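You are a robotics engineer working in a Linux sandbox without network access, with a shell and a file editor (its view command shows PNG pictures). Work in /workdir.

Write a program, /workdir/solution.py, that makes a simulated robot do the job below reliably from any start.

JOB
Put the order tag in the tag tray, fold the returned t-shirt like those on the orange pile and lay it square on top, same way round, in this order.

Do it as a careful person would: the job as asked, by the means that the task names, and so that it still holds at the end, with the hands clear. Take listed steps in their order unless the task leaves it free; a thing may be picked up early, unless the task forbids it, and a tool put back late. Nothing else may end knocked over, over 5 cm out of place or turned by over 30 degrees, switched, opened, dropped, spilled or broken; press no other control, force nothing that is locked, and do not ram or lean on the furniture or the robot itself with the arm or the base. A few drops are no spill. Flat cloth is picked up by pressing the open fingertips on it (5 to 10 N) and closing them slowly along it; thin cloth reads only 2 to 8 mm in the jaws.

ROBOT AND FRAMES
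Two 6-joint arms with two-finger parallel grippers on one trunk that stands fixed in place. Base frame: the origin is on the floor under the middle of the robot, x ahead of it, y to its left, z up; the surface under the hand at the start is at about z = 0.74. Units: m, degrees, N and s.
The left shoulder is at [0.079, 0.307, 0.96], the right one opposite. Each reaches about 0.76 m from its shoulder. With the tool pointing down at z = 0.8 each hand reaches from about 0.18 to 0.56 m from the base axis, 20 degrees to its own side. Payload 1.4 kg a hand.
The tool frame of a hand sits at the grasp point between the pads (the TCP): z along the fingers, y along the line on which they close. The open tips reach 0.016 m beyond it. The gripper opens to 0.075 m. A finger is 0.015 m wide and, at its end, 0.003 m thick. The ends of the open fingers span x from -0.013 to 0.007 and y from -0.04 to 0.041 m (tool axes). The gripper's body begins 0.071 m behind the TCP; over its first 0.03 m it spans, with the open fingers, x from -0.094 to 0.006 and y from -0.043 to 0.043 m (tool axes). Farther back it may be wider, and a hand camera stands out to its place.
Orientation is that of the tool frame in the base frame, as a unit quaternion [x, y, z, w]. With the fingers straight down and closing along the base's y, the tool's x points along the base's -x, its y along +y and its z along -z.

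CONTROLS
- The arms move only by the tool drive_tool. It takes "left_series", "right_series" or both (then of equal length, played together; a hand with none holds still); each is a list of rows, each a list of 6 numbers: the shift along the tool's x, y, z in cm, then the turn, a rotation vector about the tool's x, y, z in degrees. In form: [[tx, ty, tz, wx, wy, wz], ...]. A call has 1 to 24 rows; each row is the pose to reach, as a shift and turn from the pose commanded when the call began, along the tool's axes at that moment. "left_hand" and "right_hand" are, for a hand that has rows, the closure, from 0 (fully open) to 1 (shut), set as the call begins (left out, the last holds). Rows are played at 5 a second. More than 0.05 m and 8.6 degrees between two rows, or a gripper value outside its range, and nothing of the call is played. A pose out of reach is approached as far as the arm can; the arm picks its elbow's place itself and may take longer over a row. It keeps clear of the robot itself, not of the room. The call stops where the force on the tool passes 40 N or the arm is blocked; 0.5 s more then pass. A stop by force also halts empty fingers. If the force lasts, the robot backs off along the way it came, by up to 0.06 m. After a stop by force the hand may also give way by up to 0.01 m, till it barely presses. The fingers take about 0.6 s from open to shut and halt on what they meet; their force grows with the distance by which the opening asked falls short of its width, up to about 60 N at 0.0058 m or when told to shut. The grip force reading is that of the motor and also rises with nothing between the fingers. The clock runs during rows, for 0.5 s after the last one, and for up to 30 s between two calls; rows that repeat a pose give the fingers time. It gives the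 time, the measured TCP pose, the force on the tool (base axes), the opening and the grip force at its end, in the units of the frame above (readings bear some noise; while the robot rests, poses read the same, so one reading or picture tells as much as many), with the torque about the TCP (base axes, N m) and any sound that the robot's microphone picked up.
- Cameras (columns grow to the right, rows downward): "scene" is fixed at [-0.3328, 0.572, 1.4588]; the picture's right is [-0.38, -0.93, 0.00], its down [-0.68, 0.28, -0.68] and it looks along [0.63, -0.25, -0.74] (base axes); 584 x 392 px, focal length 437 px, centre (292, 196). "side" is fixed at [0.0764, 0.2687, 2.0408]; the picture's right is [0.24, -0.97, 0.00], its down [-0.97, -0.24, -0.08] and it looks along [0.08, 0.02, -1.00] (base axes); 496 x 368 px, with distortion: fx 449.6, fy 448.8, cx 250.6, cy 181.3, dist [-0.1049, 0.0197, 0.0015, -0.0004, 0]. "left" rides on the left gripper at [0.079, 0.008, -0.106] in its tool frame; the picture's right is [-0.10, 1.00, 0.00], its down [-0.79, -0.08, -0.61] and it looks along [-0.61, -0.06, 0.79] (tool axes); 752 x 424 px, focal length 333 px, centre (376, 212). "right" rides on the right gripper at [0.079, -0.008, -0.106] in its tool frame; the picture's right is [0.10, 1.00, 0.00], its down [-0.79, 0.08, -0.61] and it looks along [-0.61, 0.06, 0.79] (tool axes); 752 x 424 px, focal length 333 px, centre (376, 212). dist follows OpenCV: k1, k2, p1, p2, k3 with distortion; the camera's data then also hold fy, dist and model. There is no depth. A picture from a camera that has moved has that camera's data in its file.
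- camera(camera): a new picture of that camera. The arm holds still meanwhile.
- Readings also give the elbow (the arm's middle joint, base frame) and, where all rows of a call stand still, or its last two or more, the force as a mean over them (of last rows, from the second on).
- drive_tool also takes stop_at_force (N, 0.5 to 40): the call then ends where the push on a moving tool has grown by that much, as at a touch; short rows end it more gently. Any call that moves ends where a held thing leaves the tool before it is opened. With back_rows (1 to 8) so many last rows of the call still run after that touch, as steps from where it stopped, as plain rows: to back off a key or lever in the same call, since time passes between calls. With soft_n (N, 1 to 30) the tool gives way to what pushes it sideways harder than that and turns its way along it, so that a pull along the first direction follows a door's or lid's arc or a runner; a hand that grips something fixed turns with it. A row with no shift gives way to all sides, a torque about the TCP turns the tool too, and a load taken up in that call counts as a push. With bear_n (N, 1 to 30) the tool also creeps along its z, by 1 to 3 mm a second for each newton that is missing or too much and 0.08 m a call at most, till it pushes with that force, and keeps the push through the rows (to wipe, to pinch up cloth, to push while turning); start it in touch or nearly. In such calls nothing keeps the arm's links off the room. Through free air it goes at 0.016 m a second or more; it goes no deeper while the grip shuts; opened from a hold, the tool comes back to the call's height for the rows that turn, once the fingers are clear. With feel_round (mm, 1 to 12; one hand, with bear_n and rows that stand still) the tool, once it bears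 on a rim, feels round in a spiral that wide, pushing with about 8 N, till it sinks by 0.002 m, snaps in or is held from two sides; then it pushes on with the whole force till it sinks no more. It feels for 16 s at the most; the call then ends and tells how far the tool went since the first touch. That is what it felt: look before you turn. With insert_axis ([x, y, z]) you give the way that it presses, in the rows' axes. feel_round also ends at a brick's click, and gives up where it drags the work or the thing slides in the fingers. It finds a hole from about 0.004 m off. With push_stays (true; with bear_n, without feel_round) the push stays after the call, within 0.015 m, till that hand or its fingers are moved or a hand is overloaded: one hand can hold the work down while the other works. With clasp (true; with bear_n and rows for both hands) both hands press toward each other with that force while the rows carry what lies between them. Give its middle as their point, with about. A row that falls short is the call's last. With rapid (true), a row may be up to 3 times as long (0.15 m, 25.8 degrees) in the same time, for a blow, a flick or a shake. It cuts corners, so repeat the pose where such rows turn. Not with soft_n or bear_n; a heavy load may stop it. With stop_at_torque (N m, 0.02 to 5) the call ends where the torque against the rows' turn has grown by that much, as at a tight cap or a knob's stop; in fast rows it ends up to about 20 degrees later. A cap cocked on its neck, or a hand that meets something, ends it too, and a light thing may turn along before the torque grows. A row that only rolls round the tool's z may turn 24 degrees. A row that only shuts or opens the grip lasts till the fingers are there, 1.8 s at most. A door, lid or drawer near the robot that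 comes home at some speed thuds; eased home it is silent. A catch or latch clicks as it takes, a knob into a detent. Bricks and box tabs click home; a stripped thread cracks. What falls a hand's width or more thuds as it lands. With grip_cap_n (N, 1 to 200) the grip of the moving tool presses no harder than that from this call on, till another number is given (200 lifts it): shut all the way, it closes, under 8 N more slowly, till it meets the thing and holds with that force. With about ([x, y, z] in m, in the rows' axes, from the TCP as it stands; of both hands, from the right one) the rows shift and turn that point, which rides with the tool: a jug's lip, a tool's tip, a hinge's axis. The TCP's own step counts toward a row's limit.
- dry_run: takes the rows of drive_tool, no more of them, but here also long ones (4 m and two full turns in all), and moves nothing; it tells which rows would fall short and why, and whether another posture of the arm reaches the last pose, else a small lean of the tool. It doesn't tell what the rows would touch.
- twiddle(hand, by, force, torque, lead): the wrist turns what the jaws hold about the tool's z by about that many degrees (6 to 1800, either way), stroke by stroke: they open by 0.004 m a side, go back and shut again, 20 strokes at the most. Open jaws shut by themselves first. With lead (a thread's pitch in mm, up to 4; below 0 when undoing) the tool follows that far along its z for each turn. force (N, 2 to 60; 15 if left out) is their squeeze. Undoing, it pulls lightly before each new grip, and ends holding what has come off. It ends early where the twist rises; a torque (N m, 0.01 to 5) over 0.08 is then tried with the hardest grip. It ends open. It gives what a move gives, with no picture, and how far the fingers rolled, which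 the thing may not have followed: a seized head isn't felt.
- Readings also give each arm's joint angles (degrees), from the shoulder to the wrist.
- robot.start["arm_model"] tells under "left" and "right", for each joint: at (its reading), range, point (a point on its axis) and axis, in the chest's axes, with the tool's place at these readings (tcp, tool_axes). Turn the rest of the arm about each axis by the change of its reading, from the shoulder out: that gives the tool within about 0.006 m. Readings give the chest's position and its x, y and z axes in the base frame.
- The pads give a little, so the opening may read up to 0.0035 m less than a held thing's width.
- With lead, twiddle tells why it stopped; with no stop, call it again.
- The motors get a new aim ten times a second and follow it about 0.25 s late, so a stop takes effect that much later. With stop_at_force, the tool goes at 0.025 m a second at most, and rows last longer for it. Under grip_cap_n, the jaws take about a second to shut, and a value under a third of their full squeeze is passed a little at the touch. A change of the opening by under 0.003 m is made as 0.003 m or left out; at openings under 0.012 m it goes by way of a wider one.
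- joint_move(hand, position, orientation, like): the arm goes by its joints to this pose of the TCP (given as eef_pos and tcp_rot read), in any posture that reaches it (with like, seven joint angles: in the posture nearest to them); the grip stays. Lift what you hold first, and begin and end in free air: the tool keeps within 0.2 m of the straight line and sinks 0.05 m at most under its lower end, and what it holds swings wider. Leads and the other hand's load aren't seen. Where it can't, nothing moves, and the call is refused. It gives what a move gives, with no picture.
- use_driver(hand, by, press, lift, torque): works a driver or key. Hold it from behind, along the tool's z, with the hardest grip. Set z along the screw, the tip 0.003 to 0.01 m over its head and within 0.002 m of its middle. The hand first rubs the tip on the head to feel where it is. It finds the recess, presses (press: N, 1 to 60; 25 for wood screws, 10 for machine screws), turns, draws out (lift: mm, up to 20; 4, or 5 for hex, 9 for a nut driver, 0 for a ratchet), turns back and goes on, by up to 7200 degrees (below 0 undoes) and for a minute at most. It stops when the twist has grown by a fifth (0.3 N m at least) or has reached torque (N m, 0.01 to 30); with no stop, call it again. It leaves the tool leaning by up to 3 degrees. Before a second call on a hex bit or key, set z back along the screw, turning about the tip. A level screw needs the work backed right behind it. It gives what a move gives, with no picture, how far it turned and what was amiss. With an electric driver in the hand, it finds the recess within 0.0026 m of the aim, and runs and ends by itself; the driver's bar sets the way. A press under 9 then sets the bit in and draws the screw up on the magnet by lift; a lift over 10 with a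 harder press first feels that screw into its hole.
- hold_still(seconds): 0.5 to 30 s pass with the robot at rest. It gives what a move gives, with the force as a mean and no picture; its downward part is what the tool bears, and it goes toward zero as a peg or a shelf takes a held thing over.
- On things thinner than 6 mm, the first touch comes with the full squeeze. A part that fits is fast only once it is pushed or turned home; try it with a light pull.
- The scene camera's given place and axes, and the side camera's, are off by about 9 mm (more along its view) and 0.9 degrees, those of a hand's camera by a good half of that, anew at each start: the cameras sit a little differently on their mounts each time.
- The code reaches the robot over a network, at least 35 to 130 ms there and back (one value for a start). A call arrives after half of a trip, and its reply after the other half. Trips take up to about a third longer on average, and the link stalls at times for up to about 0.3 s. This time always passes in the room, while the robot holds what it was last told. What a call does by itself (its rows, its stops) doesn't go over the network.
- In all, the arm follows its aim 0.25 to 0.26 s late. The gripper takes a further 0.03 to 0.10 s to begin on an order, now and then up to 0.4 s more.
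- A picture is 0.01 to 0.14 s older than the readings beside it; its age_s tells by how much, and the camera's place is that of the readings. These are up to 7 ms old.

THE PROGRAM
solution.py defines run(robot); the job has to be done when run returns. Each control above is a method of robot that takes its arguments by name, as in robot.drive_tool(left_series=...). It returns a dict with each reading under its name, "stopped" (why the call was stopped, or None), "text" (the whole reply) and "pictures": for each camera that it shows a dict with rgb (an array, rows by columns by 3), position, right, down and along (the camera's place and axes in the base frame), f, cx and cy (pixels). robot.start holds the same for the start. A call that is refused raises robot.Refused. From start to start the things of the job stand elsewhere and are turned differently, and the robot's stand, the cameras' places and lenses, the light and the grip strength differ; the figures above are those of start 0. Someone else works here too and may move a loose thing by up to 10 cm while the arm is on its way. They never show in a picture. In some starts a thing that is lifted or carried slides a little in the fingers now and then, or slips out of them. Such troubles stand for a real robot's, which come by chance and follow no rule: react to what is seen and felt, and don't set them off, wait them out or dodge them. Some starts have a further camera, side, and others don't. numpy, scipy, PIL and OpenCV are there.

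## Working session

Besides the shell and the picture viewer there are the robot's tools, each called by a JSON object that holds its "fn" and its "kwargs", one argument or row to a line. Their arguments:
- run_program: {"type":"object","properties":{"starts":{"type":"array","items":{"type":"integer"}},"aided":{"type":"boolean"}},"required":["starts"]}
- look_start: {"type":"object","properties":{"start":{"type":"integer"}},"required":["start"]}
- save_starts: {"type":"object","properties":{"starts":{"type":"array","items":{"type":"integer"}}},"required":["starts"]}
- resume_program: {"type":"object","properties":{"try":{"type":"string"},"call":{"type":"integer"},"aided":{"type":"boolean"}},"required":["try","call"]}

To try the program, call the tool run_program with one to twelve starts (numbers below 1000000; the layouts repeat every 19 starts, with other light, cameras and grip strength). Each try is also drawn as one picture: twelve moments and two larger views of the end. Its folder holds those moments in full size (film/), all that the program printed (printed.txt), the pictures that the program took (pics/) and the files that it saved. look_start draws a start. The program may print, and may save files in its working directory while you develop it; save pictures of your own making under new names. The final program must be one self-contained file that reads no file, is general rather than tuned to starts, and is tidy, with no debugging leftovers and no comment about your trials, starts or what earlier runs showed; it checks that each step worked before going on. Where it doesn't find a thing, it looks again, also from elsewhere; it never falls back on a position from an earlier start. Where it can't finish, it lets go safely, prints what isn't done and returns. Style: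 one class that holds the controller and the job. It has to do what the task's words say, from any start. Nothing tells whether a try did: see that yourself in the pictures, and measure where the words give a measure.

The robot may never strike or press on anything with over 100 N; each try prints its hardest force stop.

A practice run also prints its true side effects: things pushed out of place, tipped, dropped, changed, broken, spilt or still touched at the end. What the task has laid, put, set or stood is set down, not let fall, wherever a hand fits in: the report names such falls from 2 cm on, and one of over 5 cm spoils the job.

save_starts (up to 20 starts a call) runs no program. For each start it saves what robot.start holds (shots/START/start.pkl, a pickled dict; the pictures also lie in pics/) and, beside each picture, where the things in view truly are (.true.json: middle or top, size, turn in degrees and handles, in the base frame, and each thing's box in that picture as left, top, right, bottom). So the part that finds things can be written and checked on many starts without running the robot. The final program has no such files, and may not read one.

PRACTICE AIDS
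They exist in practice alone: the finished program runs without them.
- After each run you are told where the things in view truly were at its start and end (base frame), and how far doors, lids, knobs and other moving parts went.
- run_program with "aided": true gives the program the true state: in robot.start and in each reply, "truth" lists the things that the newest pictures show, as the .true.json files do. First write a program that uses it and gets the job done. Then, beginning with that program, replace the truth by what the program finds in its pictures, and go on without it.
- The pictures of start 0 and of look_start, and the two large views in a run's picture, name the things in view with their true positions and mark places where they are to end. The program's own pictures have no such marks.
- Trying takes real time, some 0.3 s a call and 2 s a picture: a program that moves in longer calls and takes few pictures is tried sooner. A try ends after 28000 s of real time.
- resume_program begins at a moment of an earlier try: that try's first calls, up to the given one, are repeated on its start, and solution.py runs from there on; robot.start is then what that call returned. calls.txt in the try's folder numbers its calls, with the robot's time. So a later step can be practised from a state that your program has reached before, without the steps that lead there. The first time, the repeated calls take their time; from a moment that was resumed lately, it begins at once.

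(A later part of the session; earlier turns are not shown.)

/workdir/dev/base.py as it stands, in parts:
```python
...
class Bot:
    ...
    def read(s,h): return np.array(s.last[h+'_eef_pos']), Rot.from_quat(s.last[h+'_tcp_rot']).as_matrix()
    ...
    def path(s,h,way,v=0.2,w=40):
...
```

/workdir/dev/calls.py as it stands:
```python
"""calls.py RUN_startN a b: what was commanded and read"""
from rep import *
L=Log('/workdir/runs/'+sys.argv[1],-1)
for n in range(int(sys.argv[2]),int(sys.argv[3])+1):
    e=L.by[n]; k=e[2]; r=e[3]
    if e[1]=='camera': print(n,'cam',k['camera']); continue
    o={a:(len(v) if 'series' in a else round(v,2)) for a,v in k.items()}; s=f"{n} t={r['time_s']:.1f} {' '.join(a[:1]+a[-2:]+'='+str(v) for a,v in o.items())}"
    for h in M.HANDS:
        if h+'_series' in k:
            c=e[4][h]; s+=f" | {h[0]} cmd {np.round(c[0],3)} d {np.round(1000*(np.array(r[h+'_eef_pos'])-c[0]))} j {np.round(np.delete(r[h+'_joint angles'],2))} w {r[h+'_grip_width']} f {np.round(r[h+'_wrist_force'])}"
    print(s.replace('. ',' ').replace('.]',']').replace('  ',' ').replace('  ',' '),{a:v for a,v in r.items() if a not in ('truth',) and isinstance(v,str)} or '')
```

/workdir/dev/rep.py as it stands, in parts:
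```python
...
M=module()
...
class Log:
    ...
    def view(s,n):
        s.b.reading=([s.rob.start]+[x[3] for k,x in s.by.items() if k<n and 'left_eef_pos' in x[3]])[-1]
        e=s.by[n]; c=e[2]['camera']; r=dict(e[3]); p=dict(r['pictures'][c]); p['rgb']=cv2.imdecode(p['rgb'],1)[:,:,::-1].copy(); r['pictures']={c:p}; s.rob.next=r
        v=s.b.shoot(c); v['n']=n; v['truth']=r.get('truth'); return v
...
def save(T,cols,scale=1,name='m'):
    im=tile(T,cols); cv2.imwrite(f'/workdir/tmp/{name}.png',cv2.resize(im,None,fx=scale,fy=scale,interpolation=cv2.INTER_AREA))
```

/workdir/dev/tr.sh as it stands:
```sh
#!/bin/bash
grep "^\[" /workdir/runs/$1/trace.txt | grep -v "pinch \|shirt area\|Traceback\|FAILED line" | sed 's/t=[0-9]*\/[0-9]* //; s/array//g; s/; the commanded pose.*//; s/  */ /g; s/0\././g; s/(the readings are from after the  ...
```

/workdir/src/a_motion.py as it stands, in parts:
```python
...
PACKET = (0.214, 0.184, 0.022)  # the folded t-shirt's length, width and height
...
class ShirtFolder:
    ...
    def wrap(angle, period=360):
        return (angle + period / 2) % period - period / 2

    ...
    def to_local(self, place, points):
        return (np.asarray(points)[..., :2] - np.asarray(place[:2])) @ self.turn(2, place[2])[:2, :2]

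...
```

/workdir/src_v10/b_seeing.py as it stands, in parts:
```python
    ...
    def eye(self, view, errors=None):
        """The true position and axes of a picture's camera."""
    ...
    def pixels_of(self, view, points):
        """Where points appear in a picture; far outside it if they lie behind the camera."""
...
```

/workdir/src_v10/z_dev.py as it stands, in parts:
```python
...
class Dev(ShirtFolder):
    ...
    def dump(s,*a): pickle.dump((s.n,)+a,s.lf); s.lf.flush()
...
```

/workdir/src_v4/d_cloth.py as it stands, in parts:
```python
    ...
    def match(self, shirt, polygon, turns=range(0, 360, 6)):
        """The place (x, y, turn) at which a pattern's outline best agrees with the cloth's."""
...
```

```bash
cd /workdir; dev/tr.sh 041_start85 200 | head -20; cd dev; OMP_NUM_THREADS=1 python calls.py 041_start85 52 100 | cut -c1-130; python - <<'E'
from rep import *
L=Log('/workdir/runs/041_start85',-1)
last=None
for n,e in L.by.items():
    for t in e[3].get('truth') or []:
        if t['name']=='order tag':
            k=(tuple(t['centre']),t['yaw'])
            if k!=last: print(n,t); last=k
print(L.states[0][2]['places'])
E
```

```text
[0] STEP survey
[49] STEP put_tag_in_tray
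[123] FAILED RuntimeError('the tag is not in the tray')
[123] SETDOWN {'left': False, 'right': False}
[125] STEP put_tag_in_tray
[209] FAILED RuntimeError('the tag is not in the tray')
[209] SETDOWN {'left': False, 'right': False}
[211] STEP put_tag_in_tray
[291] FAILED RuntimeError('the tag is not in the tray')
[291] SETDOWN {'left': False, 'right': False}
[293] STEP put_tag_in_tray
[369] FAILED RuntimeError('the tag is not in the tray')
[369] SETDOWN {'left': False, 'right': False}
[371] STEP put_tag_in_tray
[443] FAILED RuntimeError('the tag is not in the tray')
[443] SETDOWN {'left': False, 'right': False}
[445] STEP put_pile_back
[445] STEP put_tray_back
[445] STEP rest
[447] end
52 t=77.8 rid=1 les=5 lnd=1.0 | l cmd [0.437 0.32 1 ] d [ 0 -0 0] j [ -1 28 64 81 90 -17] w 0.0 f [-1 -0 0] 
53 cam left
54 t=79.6 rid=1 les=5 lnd=1.0 | l cmd [0.254 0.267 1.001] d [ 2 0 -1] j [ 6 -6 106 81 90 17] w 0.0 f [1 1 0] 
55 cam left
56 t=81.3 rid=1 les=5 lnd=1.0 | l cmd [0.252 0.333 1.001] d [-1 0 0] j [ -7 -7 106 82 90 -15] w 0.0 f [2 1 1] 
57 cam left
58 t=83.9 les=9 lnd=0.0 | l cmd [0.376 0.305 0.821] d [-2 -0 1] j [ 6 24 113 44 90 -61] w 0.0745 f [0 0 1] 
59 cam left
60 t=85.0 les=2 | l cmd [0.376 0.307 0.796] d [-1 -1 1] j [ 6 28 115 39 90 -61] w 0.0745 f [-1 -0 1] 
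61 t=86.2 les=3 | l cmd [0.377 0.307 0.76 ] d [-2 1 9] j [ 6 32 116 34 90 -61] w 0.0738 f [-4 -7 28] 
62 t=90.4 g_n=25 les=1 lnd=1.0 | l cmd [0.377 0.307 0.76 ] d [3 1 1] j [ 6 33 116 31 90 -62] w 0.0 f [-1 0 1] 
63 t=91.6 les=1 lnd=0.0 | l cmd [0.377 0.307 0.76 ] d [-0 1 0] j [ 6 33 117 31 90 -62] w 0.0751 f [-0 -0 -0] 
64 t=94.6 rid=1 les=12 lnd=1.0 | l cmd [0.422 0.191 1.001] d [ 0 1 -0] j [14 28 65 80 89 18] w 0.0184 f [ 1 -1 -0] 
65 cam left
66 t=96.3 rid=1 les=5 lnd=1.0 | l cmd [0.436 0.319 1.001] d [-0 1 1] j [ -1 30 62 84 90 -18] w 0.0007 f [-2 -0 -2] 
67 cam left
68 t=98.1 rid=1 les=5 lnd=1.0 | l cmd [0.255 0.268 1.001] d [-1 1 0] j [ 5 -6 106 82 90 17] w 0.0007 f [ 1 -0 2] 
69 cam left
70 t=99.8 rid=1 les=5 lnd=1.0 | l cmd [0.252 0.335 1.001] d [-0 -0 -0] j [ -7 -6 106 82 90 -15] w 0.0007 f [-1 -2 -1] 
71 cam left
72 t=102.4 les=9 lnd=0.0 | l cmd [0.418 0.341 0.821] d [-1 -0 1] j [ -1 33 99 49 90 -56] w 0.0748 f [-0 0 0] 
73 cam left
74 t=105.5 rid=1 les=11 lnd=1.0 | l cmd [0.423 0.191 1.001] d [-0 -0 -1] j [14 28 64 81 89 18] w 0.0187 f [-1 1 -1] 
75 cam left
76 t=107.2 rid=1 les=5 lnd=1.0 | l cmd [0.437 0.319 1.001] d [ 1 -0 -1] j [ -1 30 61 84 90 -17] w 0.0 f [-3 0 -2] 
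77 cam left
78 t=109.0 rid=1 les=5 lnd=1.0 | l cmd [0.291 0.284 1.001] d [-1 1 -0] j [ 0 2 99 81 90 17] w 0.0 f [ 1 1 -0] 
79 cam left
80 t=110.7 rid=1 les=5 lnd=1.0 | l cmd [0.281 0.362 1.001] d [-0 -0 -0] j [-13 1 99 81 90 -15] w 0.0 f [-1 -0 -2] 
81 cam left
82 t=113.4 les=9 lnd=0.0 | l cmd [0.415 0.346 0.821] d [0 1 1] j [ -2 33 99 49 90 -57] w 0.0751 f [-1 -0 0] 
83 cam left
84 t=115.4 les=6 lnd=0.0 | l cmd [0.408 0.328 0.821] d [-0 0 2] j [ 1 31 102 48 90 -55] w 0.0751 f [0 0 1] 
85 cam left
86 t=119.2 rid=1 les=11 lnd=1.0 | l cmd [0.423 0.191 1.001] d [ 1 -1 0] j [14 28 64 81 89 18] w 0.0 f [ 3 -1 2] 
87 cam left
88 t=121.0 rid=1 les=5 lnd=1.0 | l cmd [0.436 0.319 1.001] d [-0 -0 0] j [ -1 29 62 83 90 -17] w 0.0 f [-1 -1 0] 
89 cam left
90 t=122.8 rid=1 les=5 lnd=1.0 | l cmd [0.289 0.277 1.001] d [ 1 1 -0] j [ 2 1 99 81 90 17] w 0.0 f [ 0 -0 -0] 
91 cam left
92 t=124.5 rid=1 les=5 lnd=1.0 | l cmd [0.281 0.354 1.001] d [-0 -1 1] j [-10 1 99 81 90 -15] w 0.0 f [-0 -1 0] 
93 cam left
94 t=127.1 les=9 lnd=0.0 | l cmd [0.414 0.342 0.821] d [-0 -0 1] j [ -1 33 99 49 90 -53] w 0.0751 f [1 0 0] 
95 cam left
96 t=130.7 les=14 lnd=0.0 | l cmd [0.4 0.321 0.821] d [-0 0 0] j [ -7 33 100 48 90 26] w 0.0751 f [0 0 1] 
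97 cam left
98 t=134.2 les=14 lnd=0.0 | l cmd [0.413 0.347 0.821] d [ 0 0 -0] j [ -2 33 100 48 90 -58] w 0.0751 f [-0 -0 1] 
99 cam left
100 t=136.2 les=6 lnd=0.0 | l cmd [0.408 0.328 0.821] d [-0 0 1] j [ 1 31 102 48 90 -55] w 0.0751 f [-1 -0 1] 
1 {'name': 'order tag', 'centre': [0.377, 0.306, 0.749], 'size': [0.04, 0.062, 0.018], 'yaw': -157.0, 'tilt': 0, 'foot_top_z': [0.74, 0.758]}
60 {'name': 'order tag', 'centre': [0.411, 0.333, 0.749], 'size': [0.04, 0.062, 0.018], 'yaw': -164.0, 'tilt': 0, 'foot_top_z': [0.74, 0.758]}
61 {'name': 'order tag', 'centre': [0.425, 0.345, 0.749], 'size': [0.04, 0.062, 0.018], 'yaw': -169.0, 'tilt': 0, 'foot_top_z': [0.74, 0.758]}
62 {'name': 'order tag', 'centre': [0.397, 0.34, 0.76], 'size': [0.04, 0.062, 0.018], 'yaw': 6.0, 'tilt': 90, 'foot_top_z': [0.74, 0.78]}
63 {'name': 'order tag', 'centre': [0.414, 0.349, 0.761], 'size': [0.04, 0.062, 0.018], 'yaw': -145.0, 'tilt': 78, 'foot_top_z': [0.74, 0.783]}
64 {'name': 'order tag', 'centre': [0.41, 0.346, 0.76], 'size': [0.04, 0.062, 0.018], 'yaw': -53.0, 'tilt': 90, 'foot_top_z': [0.74, 0.78]}
226 {'name': 'order tag', 'centre': [0.402, 0.342, 0.761], 'size': [0.04, 0.062, 0.018], 'yaw': -11.0, 'tilt': 90, 'foot_top_z': [0.741, 0.781]}
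227 {'name': 'order tag', 'centre': [0.402, 0.343, 0.76], 'size': [0.04, 0.062, 0.018], 'yaw': 124.0, 'tilt': 90, 'foot_top_z': [0.74, 0.78]}
{'tray': array([ 0.573,  0.245, 90.248]), 'tag': array([  0.374,   0.311, 113.021]), 'pile': array([ 0.521, -0.452, 21.752])}
```

```bash
cd /workdir/dev; OMP_NUM_THREADS=1 python calls.py 041_start79 54 72 | cut -c1-230; python - <<'E'
from rep import *
L=Log('/workdir/runs/041_start79',-1)
last=None
for n,e in L.by.items():
    for t in e[3].get('truth') or []:
        if t['name']=='order tag' and n<80:
            k=(tuple(t['centre']),t['yaw'])
            if k!=last: print(n,t['centre'],t['yaw'],t['tilt']); last=k
E
cd ..; dev/tr.sh 041_start76 170 | head -70
```

```text
54 t=79.4 rid=1 les=5 lnd=1.0 | l cmd [0.349 0.054 1.003] d [-0 1 -1] j [38 29 62 83 88 15] w 0.0 f [ 3 -2 2] 
55 cam left
56 t=81.1 rid=1 les=5 lnd=1.0 | l cmd [0.417 0.166 1.001] d [-1 0 -2] j [ 22 30 62 83 89 -20] w 0.0 f [ 3 -0 1] 
57 cam left
58 t=83.7 les=9 lnd=0.0 | l cmd [0.51 0.033 0.823] d [-2 -1 3] j [30 64 42 63 97 37] w 0.0748 f [-3 2 1] 
59 cam left
60 t=84.9 les=2 | l cmd [0.504 0.034 0.798] d [-2 -1 -1] j [30 63 49 57 97 37] w 0.0748 f [ 5 -3 -1] 
61 t=86.1 les=3 | l cmd [0.506 0.035 0.764] d [ 0 -1 1] j [30 66 51 52 97 37] w 0.0748 f [-2 1 1] 
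62 t=88.7 g_n=25 les=1 lnd=1.0 | l cmd [0.506 0.035 0.764] d [ 1 -1 -1] j [30 66 51 52 97 37] w 0.0395 f [ 2 -2 -0] 
63 t=91.8 les=11 | l cmd [0.574 0.188 0.817] d [ -4 -15 1] j [14 65 42 60 90 2] w 0.0151 f [ 2 -1 0] {'stopped': 'stopped in row 10 (left hand): the held thing left the tool; the commanded pose is now the measured one', 'stopped i
64 t=93.2 les=1 lnd=0.29 | l cmd [0.57 0.174 0.818] d [1 0 2] j [14 65 41 60 90 2] w 0.0538 f [-3 0 0] 
65 t=94.2 les=1 | l cmd [0.57 0.174 0.842] d [-1 -1 -2] j [14 61 44 60 90 2] w 0.0538 f [ 5 -2 0] 
66 t=96.3 rid=1 les=7 lnd=1.0 | l cmd [0.416 0.156 1.001] d [ 1 0 -1] j [20 31 60 83 89 16] w 0.0166 f [ 3 -2 2] 
67 cam left
68 t=98.0 rid=1 les=5 lnd=1.0 | l cmd [0.445 0.284 1.001] d [-1 -0 -0] j [ 4 31 60 84 89 -19] w 0.0 f [ 1 0 -0] 
69 cam left
70 t=99.7 rid=1 les=5 lnd=1.0 | l cmd [0.416 0.156 1.001] d [-2 1 -1] j [20 30 61 83 89 16] w 0.0 f [-0 0 0] 
71 cam left
72 t=101.4 rid=1 les=5 lnd=1.0 | l cmd [0.445 0.284 1.001] d [1 1 1] j [ 4 31 59 84 89 -20] w 0.0 f [0 1 1] 
1 [0.508, 0.039, 0.749] 97.0 0
62 [0.509, 0.036, 0.75] 99.0 0
63 [0.573, 0.156, 0.753] 95.0 0
[0] STEP survey
[49] STEP put_tag_in_tray
[77] STEP fold_and_pile
[85] pile guess [ .648 .027 2.807] seen [ .646 .03 22.972] [ .654 .029 21. ] [[1.0, -6.0, 2.0], [6.0, 2.0, -1.0]]
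[97] pile to [ .46 .66 22.972]
[107] STOP stopped in row 4 (right hand): the force on the tool passed its limit at 40 N 
[107] SHORT right cmd [ .599 -.017 .756] read [ .636 -.107 .757] 1.286 [.6, .5, .7]
[112] pile guess [ .646 .03 22.972] seen [ .646 .03 22.974] [ .654 .029 21. ] [[1.0, -6.0, 2.0], [6.0, 2.0, -1.0]]
[125] pile guess [ .644 .083 -1.741] seen [ .642 .082 -4.699] [ .651 .077 -6. ] [[-.0, -8.0, 1.0], [4.0, -4.0, -1.0]]
[184] drag left [.567 .088 .812] [.515 .432 .813] tilt [22, 12, 6, 2, 4] [9, 14, 19, 20, 21, 22, 23, 20, 17, 19, 21, 22, 23, 23, 24, 24, 23, 24, 26, 17, 16, 14, 17, 16, 1
[188] pile guess [ .58 .423 22.944] seen [ .569 .411 -18.819] [ .579 .403 -19. ] [[74.0, -79.0, 1.0], [83.0, -77.0, -1.0]]
[206] drag left [.524 .405 .813] [.429 .625 .813] tilt [4, 2, 2, 4, 8] [5, 7, 12, 18, 20, 22, 21, 18, 16, 20, 18, 19, 18, 6]
[210] pile guess [.522 .537 2.68 ] seen [ .496 .536 -2.371] [ .615 .315 -21. ] [[-165.0, 182.0, 18.0], [19.0, -2.0, .0]]
[234] drag left [.445 .518 .813] [.42 .621 .813] tilt [0, 0, 0, 2, 6] [0, 1, 0, 0, 1, 1, 3, 9, 16, 19, 22, 24, 23, 22, 20, 19, 21, 23, 22, 22]
[238] pile guess [ .468 .64 22.947] seen [.456 .651 8.247] [ .615 .315 -21. ] [[-247.0, 28.0, 29.0], [19.0, -2.0, .0]]
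[238] SLID True [-4.0000e-03 -9.0000e-03 -1.4725e+01]
[262] grasp None
[262] fetch
[265] SHORT left cmd [.677 .209 .764] read [.7 .214 .793] 6.272 [-6.2, 1.1, 2.6]
[268] EMPTY ['left']
[272] SHORT left cmd [.667 .221 .747] read [.702 .212 .787] 11.456 [.1, -.1, 21.3]
[274] EMPTY ['left']
[278] STOP stopped in row 1 (left hand): the force on the tool passed its limit at 41 N 
[278] SHORT left cmd [.682 .226 .749] read [.676 .193 .78 ] 8.282 [-4.9, -1.0, 12.3]
[280] EMPTY ['left']
[282] SETDOWN {'left': True, 'right': False}
[283] STOP stopped in row 1 (left hand): the force on the tool changed by as much as was asked
[283] SHORT left cmd [.674 .218 .763] read [.674 .211 .78 ] 1.985 [.2, -.1, 2.5]
[310] grasp None
[310] fetch
[314] STOP stopped in row 1 (left hand): the force on the tool passed its limit at 45 N 
[314] SHORT left cmd [.545 .326 .749] read [.541 .324 .794] 1.076 [3.2, -1.9, 16.4]
[316] EMPTY ['left']
[320] STOP stopped in row 1 (left hand): the force on the tool passed its limit at 45 N 
[320] SHORT left cmd [.555 .328 .749] read [.539 .325 .794] 2.417 [4.5, -2.1, 15.3]
[322] EMPTY ['left']
[326] STOP stopped in row 2 (left hand): the force on the tool passed its limit at 44 N 
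[326] SHORT left cmd [.56 .336 .749] read [.532 .306 .798] 6.803 [2.0, -1.2, 15.5]
[328] EMPTY ['left']
[330] SETDOWN {'left': True, 'right': False}
[331] SHORT left cmd [.552 .328 .762] read [.532 .308 .788] 7.016 [.7, -8.8, 35.8]
[333] SHORT left cmd [.532 .308 .858] read [.544 .324 .83 ] 6.968 [4.5, .3, -.5]
[358] grasp None
[358] fetch
[364] EMPTY ['left']
[370] EMPTY ['left']
[374] STOP stopped in row 1 (left hand): the force on the tool passed its limit at 40 N 
[374] SHORT left cmd [.665 .261 .747] read [.677 .255 .778] 3.11 [-2.1, -1.2, 2.9]
[376] EMPTY ['left']
[378] SETDOWN {'left': True, 'right': False}
[379] STOP stopped in row 1 (left hand): the force on the tool changed by as much as was asked
[379] SHORT left cmd [.67 .259 .763] read [.674 .254 .78 ] 1.851 [-.7, .2, 1.1]
[406] grasp None
[406] fetch
[412] EMPTY ['left']
[418] EMPTY ['left']
[424] EMPTY ['left']
[426] SETDOWN {'left': True, 'right': False}
[454] grasp None
[454] fetch
[460] EMPTY ['left']
[466] EMPTY ['left']
[472] EMPTY ['left']
[474] SETDOWN {'left': True, 'right': False}
[475] STOP stopped in row 1 (left hand): the force on the tool changed by as much as was asked
[475] SHORT left cmd [.564 .283 .762] read [.563 .275 .779] 2.215 [-1.4, -.4, 2.9]
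[502] grasp None
[502] fetch
[508] EMPTY ['left']
[514] EMPTY ['left']
```

View /workdir/runs/041_start76/film.png

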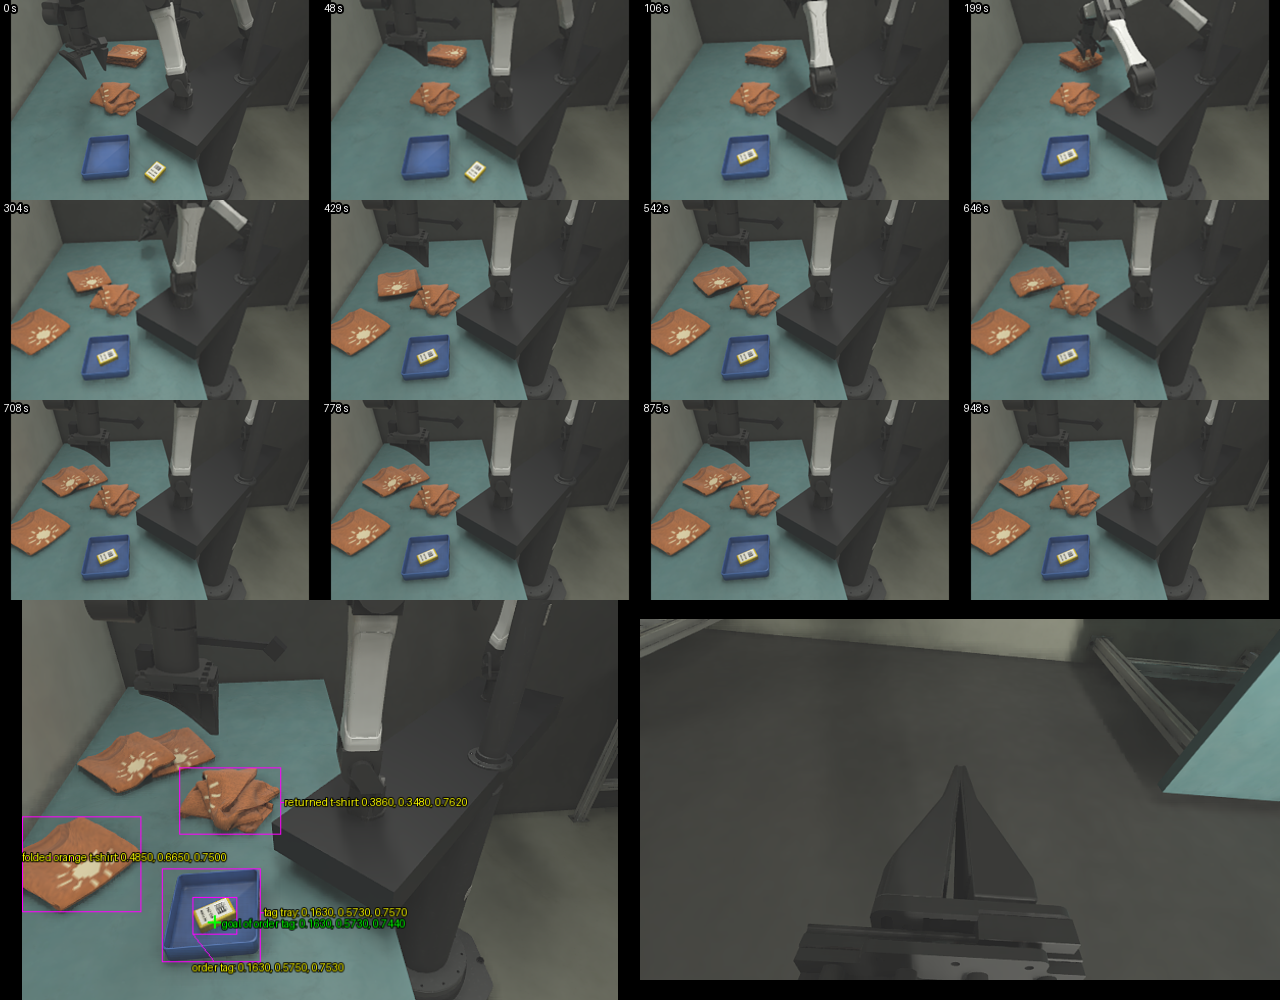

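```bash
cd /workdir/dev; cat > ../tmp/t83.py <<'E'
import sys,re; sys.path.insert(0,'/workdir/dev')
from rep import *
first=True
for d in sorted(glob.glob('/workdir/runs/0[34][1-7]_start*')):
    if not os.path.exists(d+'/trace.txt') or 'PACKET' not in open(d+'/trace.txt').read(): continue
    try: L=Log(d,-1)
    except Exception as e: continue
    b=L.b
    for l in open(d+'/trace.txt'):
        m=re.match(r'\[(\d+)\] \S+ PACKET (\w+) \[(.*?)\] out (\S+) sun (.*)',l)
        if not m: continue
        n=int(m[1]); pk=np.array(m[3].split(),float)
        if pk[3]>.27: continue
        x=[x for k,t,x in L.data if t=='shirt' and k<=n][-1]; t=x['truth']
        if first: print(t); first=False
        if not t: continue
        loc=b.to_local(pk,x['outline']); Lc=lambda p:np.round(1000*b.to_local(pk,p)).astype(int)
        C=Lc(t['corners']); O=Lc(t['own_corners']); N=Lc(t['neck']); A=np.vstack([C,O,N])
        print(d[-11:],n,m[2][0],'box',np.round(pk[3:]*1000),'vis x',np.round(1000*np.percentile(loc[:,0],[0,100])),'y',np.round(1000*np.percentile(loc[:,1],[0,100])),'true x',A[:,0].min(),A[:,0].max(),'y',A[:,1].min(),A[:,1].max(),'neck',N,'hem',O[:2,0],'size',t.get('size'),'top',round(t['top_z']-.74,3))
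E
OMP_NUM_THREADS=1 python ../tmp/t83.py | sed 's/\. / /g; s/\.\]/]/g; s/  */ /g'
```

```text
{'name': 'returned t-shirt', 'centre': [0.595, 0.036, 0.757], 'corners': [[0.504, 0.115, 0.758], [0.509, -0.056, 0.753], [0.693, -0.057, 0.753], [0.702, 0.1, 0.764]], 'top_z': 0.796, 'own_corners': [[0.686, 0.058, 0.75], [0.691, 0.021, 0.753], [0.586, -0.004, 0.749], [0.573, 0.055, 0.758]], 'lies_open': 0.24, 'neck': [0.691, 0.017, 0.78]}
034_start21 470 T box [204 175] vis x [-104 111] y [-90 91] true x -100 98 y -74 97 neck [89 3] hem [83 89] size None top 0.056
034_start22 368 T box [209 178] vis x [-108 119] y [-100 95] true x -92 113 y -89 98 neck [113 4] hem [69 55] size None top 0.061
034_start24 475 T box [202 168] vis x [-103 117] y [-88 87] true x -89 106 y -87 79 neck [92 -9] hem [73 66] size None top 0.054
034_start27 352 T box [199 203] vis x [-104 105] y [-107 107] true x -83 106 y -107 93 neck [79 -2] hem [46 61] size None top 0.058
034_start28 319 T box [219 179] vis x [-112 130] y [-92 92] true x -109 113 y -87 87 neck [102 -11] hem [61 63] size None top 0.049
034_start31 278 T box [219 189] vis x [-112 121] y [-105 97] true x -113 105 y -107 88 neck [ 99 -36] hem [37 53] size None top 0.042
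036_start46 368 F box [204 206] vis x [-110 136] y [-118 109] true x -97 114 y -124 87 neck [113 16] hem [96 72] size None top 0.043
036_start48 522 T box [197 189] vis x [-104 109] y [-98 97] true x -94 99 y -79 103 neck [48 21] hem [64 60] size None top 0.056
036_start49 432 T box [216 200] vis x [-112 121] y [-104 121] true x -108 106 y -84 130 neck [99 -2] hem [74 76] size None top 0.053
036_start51 299 T box [206 186] vis x [-107 115] y [-97 102] true x -103 106 y -97 87 neck [ 68 -24] hem [69 80] size None top 0.053
036_start53 336 T box [206 196] vis x [-107 114] y [-104 104] true x -90 108 y -105 98 neck [108 15] hem [99 98] size None top 0.051
036_start56 354 T box [195 188] vis x [-102 117] y [-98 97] true x -92 98 y -82 108 neck [85 -2] hem [96 77] size None top 0.054
037_start59 565 T box [198 182] vis x [-103 104] y [-98 95] true x -94 106 y -89 100 neck [87 28] hem [91 87] size None top 0.056
037_start60 433 T box [215 184] vis x [-109 120] y [-96 97] true x -99 117 y -79 95 neck [111 8] hem [84 84] size None top 0.043
037_start64 635 F box [227 208] vis x [-121 125] y [-107 109] true x -88 114 y -92 118 neck [ 2 -81] hem [114 113] size None top 0.061
037_start66 499 T box [202 180] vis x [-105 109] y [-92 96] true x -105 93 y -86 90 neck [93 13] hem [78 83] size None top 0.05
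037_start68 497 T box [214 179] vis x [-110 117] y [-92 92] true x -98 107 y -74 105 neck [106 49] hem [104 69] size None top 0.047
037_start70 458 T box [209 203] vis x [-108 115] y [-104 103] true x -106 100 y -105 93 neck [ 97 -14] hem [83 92] size None top 0.046
037_start75 791 T box [192 191] vis x [-99 108] y [-98 98] true x -92 96 y -88 107 neck [87 2] hem [95 89] size None top 0.055
041_start77 455 F box [206 200] vis x [-106 119] y [-111 112] true x -99 105 y -110 104 neck [105 -2] hem [98 91] size None top 0.036
041_start78 426 T box [216 185] vis x [-112 121] y [-95 99] true x -104 98 y -95 78 neck [98 10] hem [75 82] size None top 0.045
041_start79 430 F box [214 192] vis x [-109 124] y [-99 99] true x -102 101 y -86 95 neck [95 15] hem [71 77] size None top 0.058
041_start80 322 F box [224 199] vis x [-114 123] y [-118 101] true x -114 115 y -118 92 neck [110 13] hem [54 50] size None top 0.051
041_start80 712 F box [189 206] vis x [-101 104] y [-113 112] true x -99 97 y -99 113 neck [ 90 -17] hem [87 53] size None top 0.061
041_start81 397 F box [217 175] vis x [-111 134] y [-97 93] true x -105 122 y -95 76 neck [ 99 -15] hem [70 71] size None top 0.054
041_start81 672 F box [207 178] vis x [-108 109] y [-93 91] true x -102 82 y -98 81 neck [55 -6] hem [70 73] size None top 0.059
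041_start81 697 T box [212 179] vis x [-109 117] y [-93 95] true x -100 103 y -103 79 neck [103 4] hem [66 67] size None top 0.045
041_start83 466 F box [201 194] vis x [-103 116] y [-101 99] true x -102 100 y -96 100 neck [100 -5] hem [79 71] size None top 0.042
041_start83 491 T box [203 192] vis x [-104 115] y [-102 103] true x -100 100 y -94 99 neck [100 -3] hem [78 77] size None top 0.039
041_start83 753 F box [156 249] vis x [-111 101] y [-153 153] true x 85 305 y -164 64 neck [242 -7] hem [257 263] size None top 0.054
041_start89 473 T box [206 176] vis x [-105 111] y [-94 94] true x -99 98 y -90 85 neck [ 82 -23] hem [94 76] size None top 0.047
041_start91 345 F box [208 203] vis x [-106 122] y [-103 123] true x -95 117 y -93 106 neck [117 -18] hem [79 94] size None top 0.047
041_start94 430 T box [205 192] vis x [-106 112] y [-102 101] true x -103 100 y -88 103 neck [ 98 -11] hem [82 84] size None top 0.046
```

```bash
cd /workdir/dev; python - <<'E'
from rep import *
T=[]
for d,n0 in (('041_start78',426),('041_start79',430),('041_start89',473),('041_start94',430),('041_start77',455),('041_start91',345)):
    L=Log('/workdir/runs/'+d,-1); b=L.b
    x=[x for k,t,x in L.data if t=='shirt' and k<=n0][-1]
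    c=np.array(x['truth']['centre'])
    ns=[n for n in x['views'] if L.by[n][2]['camera'] in M.HANDS]
    m=[n for n in L.shots if n>n0 and L.by[n][2]['camera'] in M.HANDS]
    for n in (ns[1],ns[-1],[n for n in x['views'] if L.by[n][2]['camera']=='scene'][0]):
        v=L.view(n); p=b.pixels_of(v,c).astype(int); r=int(abs(b.pixels_of(v,c+0.17*b.eye(v)[1][0])[0]-p[0]))
        im=np.pad(v['rgb'][:,:,::-1],((300,300),(300,300),(0,0)))[300+p[1]-r*3//4:300+p[1]+r*3//4,300+p[0]-r:300+p[0]+r]
        im=cv2.resize(im,(400,300),interpolation=cv2.INTER_CUBIC); cv2.putText(im,f'{d[-2:]} {n}',(5,15),0,.5,(255,255,255)); T.append(im)
T=[T[3*i+j] for j in range(3) for i in range(6)]
save([T[i] for i in (0,1,2,6,7,8,3,4,5,9,10,11)],3,1.2)
E
```

```text
(no output)
```

View /workdir/tmp/m.png

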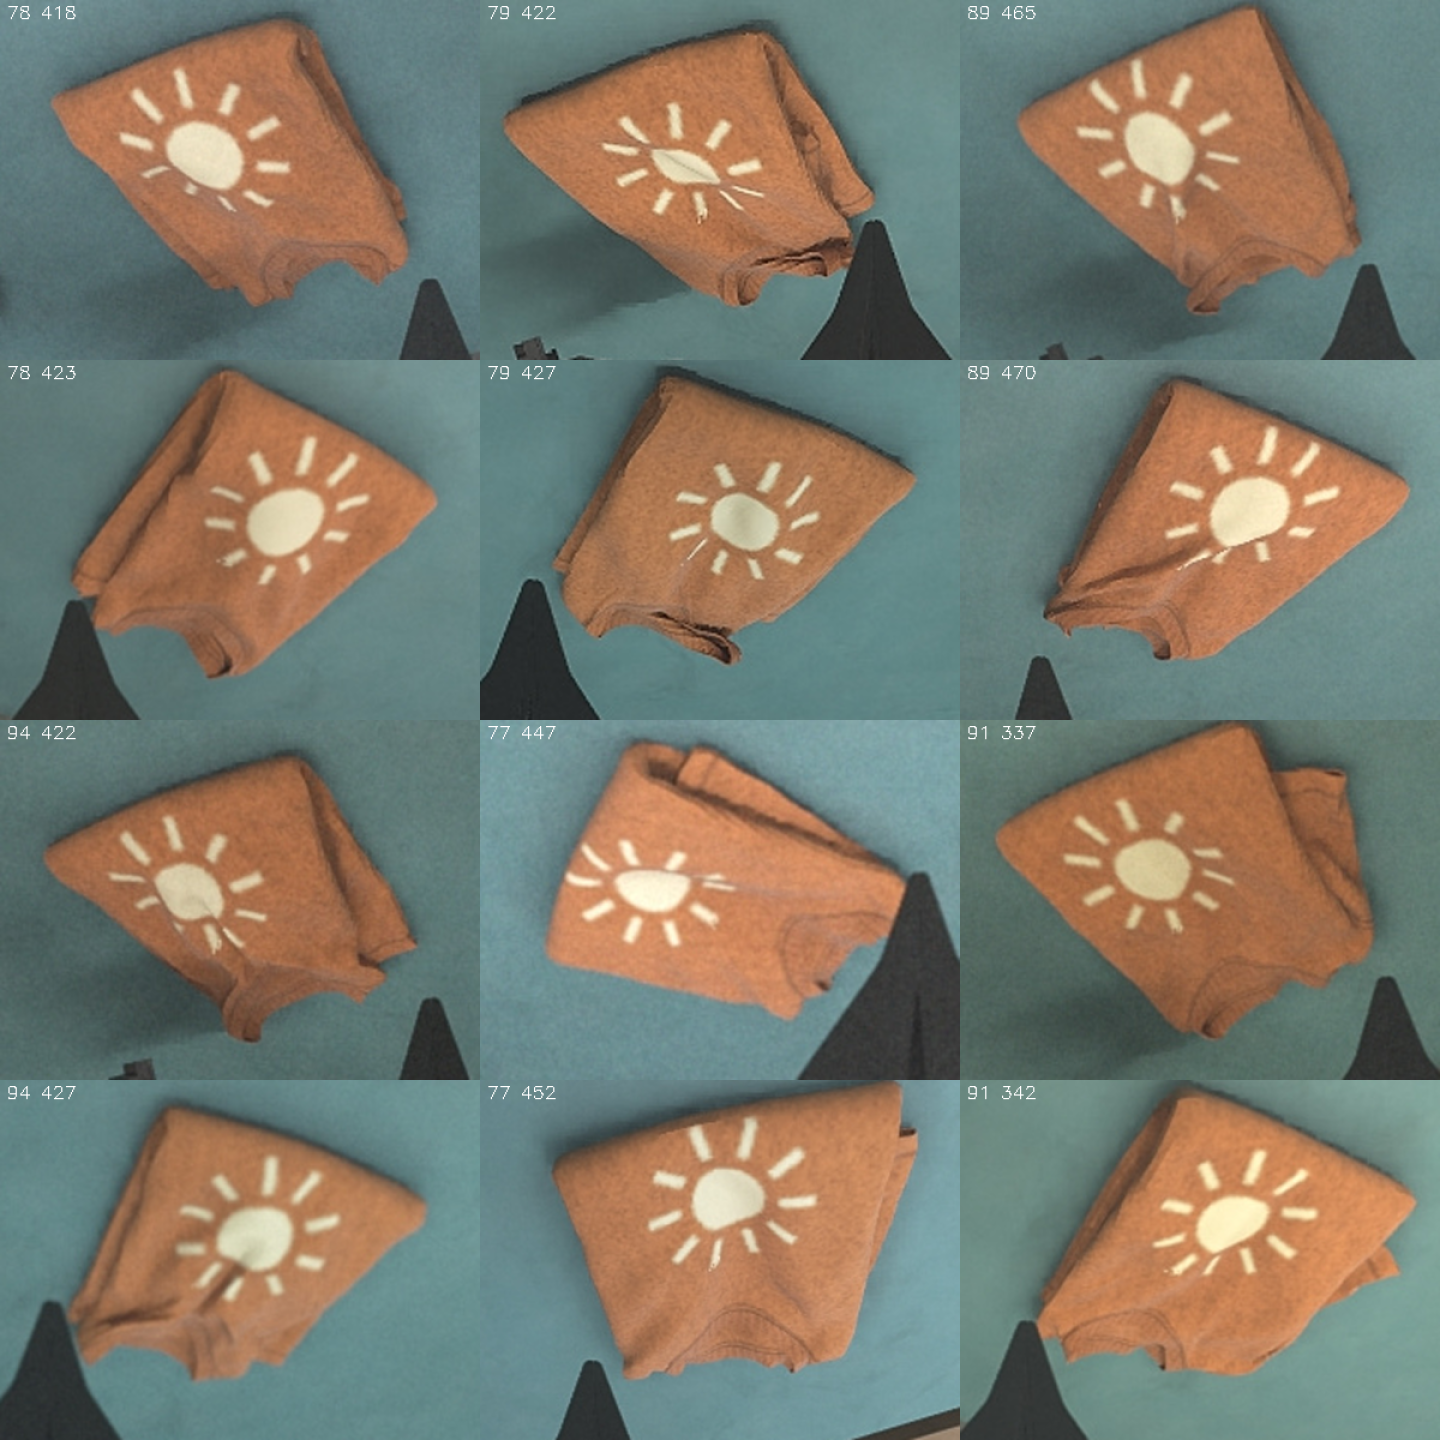

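```bash
cd /workdir/dev; cat > ../tmp/t84.py <<'E'
"""collect the looks at the loaded pile"""
import sys,re; sys.path.insert(0,'/workdir/dev')
from rep import *
D={}
for d in sorted(glob.glob('/workdir/runs/0[34][1467]_start*')):
    if not os.path.exists(d+'/trace.txt') or 'INSPECT' not in open(d+'/trace.txt').read(): continue
    L=Log(d,-1); b=L.b; items=[]; loaded=False; last=None
    def truth(ns):
        for n in ns[::-1]:
            T=sorted([t for t in L.by[n][3].get('truth') or [] if t['name'].startswith('folded')],key=lambda t:-t['centre'][2])
            if len(T)==3: return np.array([(*t['centre'][:2],t['yaw']+90) for t in T])
    for l in open(d+'/trace.txt'):
        m=re.match(r'\[(\d+)\] \S+ pile guess \[(.*?)\] seen \[(.*?)\]',l)
        if m:
            n=int(m[1]); seen=np.array(m[3].split(),float)
            if loaded:
                ns=[k for k in L.shots if n-3<=k<=n][-2:]
                items.append(dict(n=n,ns=ns,guess=np.array(m[2].split(),float),seen=seen,truth=truth(ns)))
            else: last=seen
        m=re.match(r'\[(\d+)\] \S+ INSPECT (\w+) \[(.*?)\]',l)
        if m and not loaded:
            n=int(m[1]); loaded=True; ns=[k for k in L.shots if k<=n][-4:]
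            first=dict(n=n,ns=ns,pile=last,sun=np.array(m[3].split(),float),truth=truth(ns),ok=m[2])
    if items:
        for it in [first]+items:
            it['views']=[{k:v for k,v in L.view(n).items() if k not in('red',)} for n in it['ns']]
        D[d[-11:]]=dict(first=first,items=items,errors=b.errors,table=b.table,places=b.places)
        print(d[-11:],first['ok'],first['sun'],len(items),' '.join(f"{b.wrap(it['seen'][2]-it['truth'][0,2]):.0f}/{b.wrap(it['guess'][2]-it['truth'][0,2]):.0f}" for it in items if it['truth'] is not None))
pickle.dump(D,open('/workdir/tmp/loaded.pkl','wb'))
E
OMP_NUM_THREADS=1 python ../tmp/t84.py; ls -la ../tmp/loaded.pkl
```

```text
034_start21 True [-0.051 -0.017 -0.872] 8 -0/-0 -2/-8 -2/-2 -2/-3 -2/-3 -2/-2 -1/-2 -2/1
034_start22 True [-0.058  0.005 -3.423] 14 -1/-1 -0/-7 1/-4 1/2 1/-1 1/-8 1/8 1/-0 1/7 1/-1 1/12 1/-6 1/-9 1/4
034_start24 True [-0.06   0.014 -1.978] 9 1/-0 1/6 0/-7 -1/-7 -1/-4 -1/-4 -1/-3 -1/2 0/3
034_start28 True [-0.042 -0.004 -0.81 ] 9 0/1 -0/-8 1/-4 0/-5 1/5 2/4 1/12 1/1 2/2
036_start48 True [-0.039 -0.011  1.191] 9 -1/-2 -0/-2 -1/-0 -1/0 -1/1 -1/-1 -1/-0 -1/2 -1/0
036_start49 True [-0.049 -0.004  0.117] 11 -0/-1 -2/-12 -2/-6 -2/-11 -1/-5 -1/-7 -1/5 -0/-6 -1/3 -1/9 -1/-9
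036_start53 True [-0.048 -0.018 -2.798] 50 1/1 2/-9 2/3 1/1 2/-10 2/-2 0/-5 1/-2 2/4 1/2 1/6 2/7 2/6 2/2 2/1 1/-2 2/9 2/3 2/1 2/6 2/8 2/6 3/12 2/1 2/1 2/2 2/4 2/5 2/0 1/2 2/-3 3/12 2/-1 2/-3 1/3 2/5 2/-1 2/5 2/2 2/3 3/-2 2/4 2/1 3/16 3/3 2/-0 2/1 2/3 3/13 2/-4
036_start56 False [-0.089  0.019 -7.374] 24 36/-12 80/33 80/73 80/67 80/66 80/67 44/66 44/22 44/44 44/44 43/41 79/21 43/65 79/21 43/65 8/23 8/8 25/7
037_start59 False [-0.064 -0.02  -8.059] 10 -0/-3 -1/-10 -1/-6 -0/-4 -0/4 -0/-3 -0/-2 0/-5 -0/-0 -1/-0
037_start60 True [-0.04  -0.018  2.389] 11 0/1 0/-6 -0/-3 -0/-3 -0/-5 -0/-1 -0/-3 0/-3 0/-10 1/-1 -1/4
037_start66 False [-0.125 -0.01   0.   ] 33 -41/-21 -2/-41 -63/-16 -71/-85 -80/-93 -82/-80 -98/-91 -94/-96 -79/-100 -38/-79 -119/-41 -6/-34 -31/-15 -9/-32 -21/-9 14/-32 -5/-11 -28/-14 14/-39 -5/-11 -28/-14 12/-38 -6/-12 -26/-9 10/-36 -4/-14 -27/-13 11/-38 -7/-14 -19/-9 10/-34 -1/-15 -27/-22
037_start68 True [-0.044  0.009  2.137] 10 1/-1 0/-5 0/-4 -0/-4 -1/1 -0/-2 -1/-3 -0/-1 -1/-1 -0/-3
037_start70 True [-0.05  -0.009  0.868] 10 1/2 2/6 2/-3 2/-2 2/-1 1/-1 1/0 1/1 2/-8 2/1
037_start75 True [-0.041 -0.016  3.839] 10 -1/-1 1/1 0/1 0/1 0/-3 -0/-3 -1/-0 -1/-1 -1/0 -1/1
041_start78 True [-0.045  0.005  6.49 ] 5 -1/1 2/4 -4/-8 -7/-20 10/-3
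041_start81 True [-0.057  0.012  4.54 ] 4 -17/2 3/4 3/1 2/-2
041_start89 True [-0.054 -0.006  2.523] 4 -1/1 2/-10 1/-7 1/-6
041_start94 True [-0.044 -0.007 -1.917] 3 -15/0 -9/-38 -21/-3
-rw-r--r-- 1 agent agent 689856530 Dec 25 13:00 ../tmp/loaded.pkl
```

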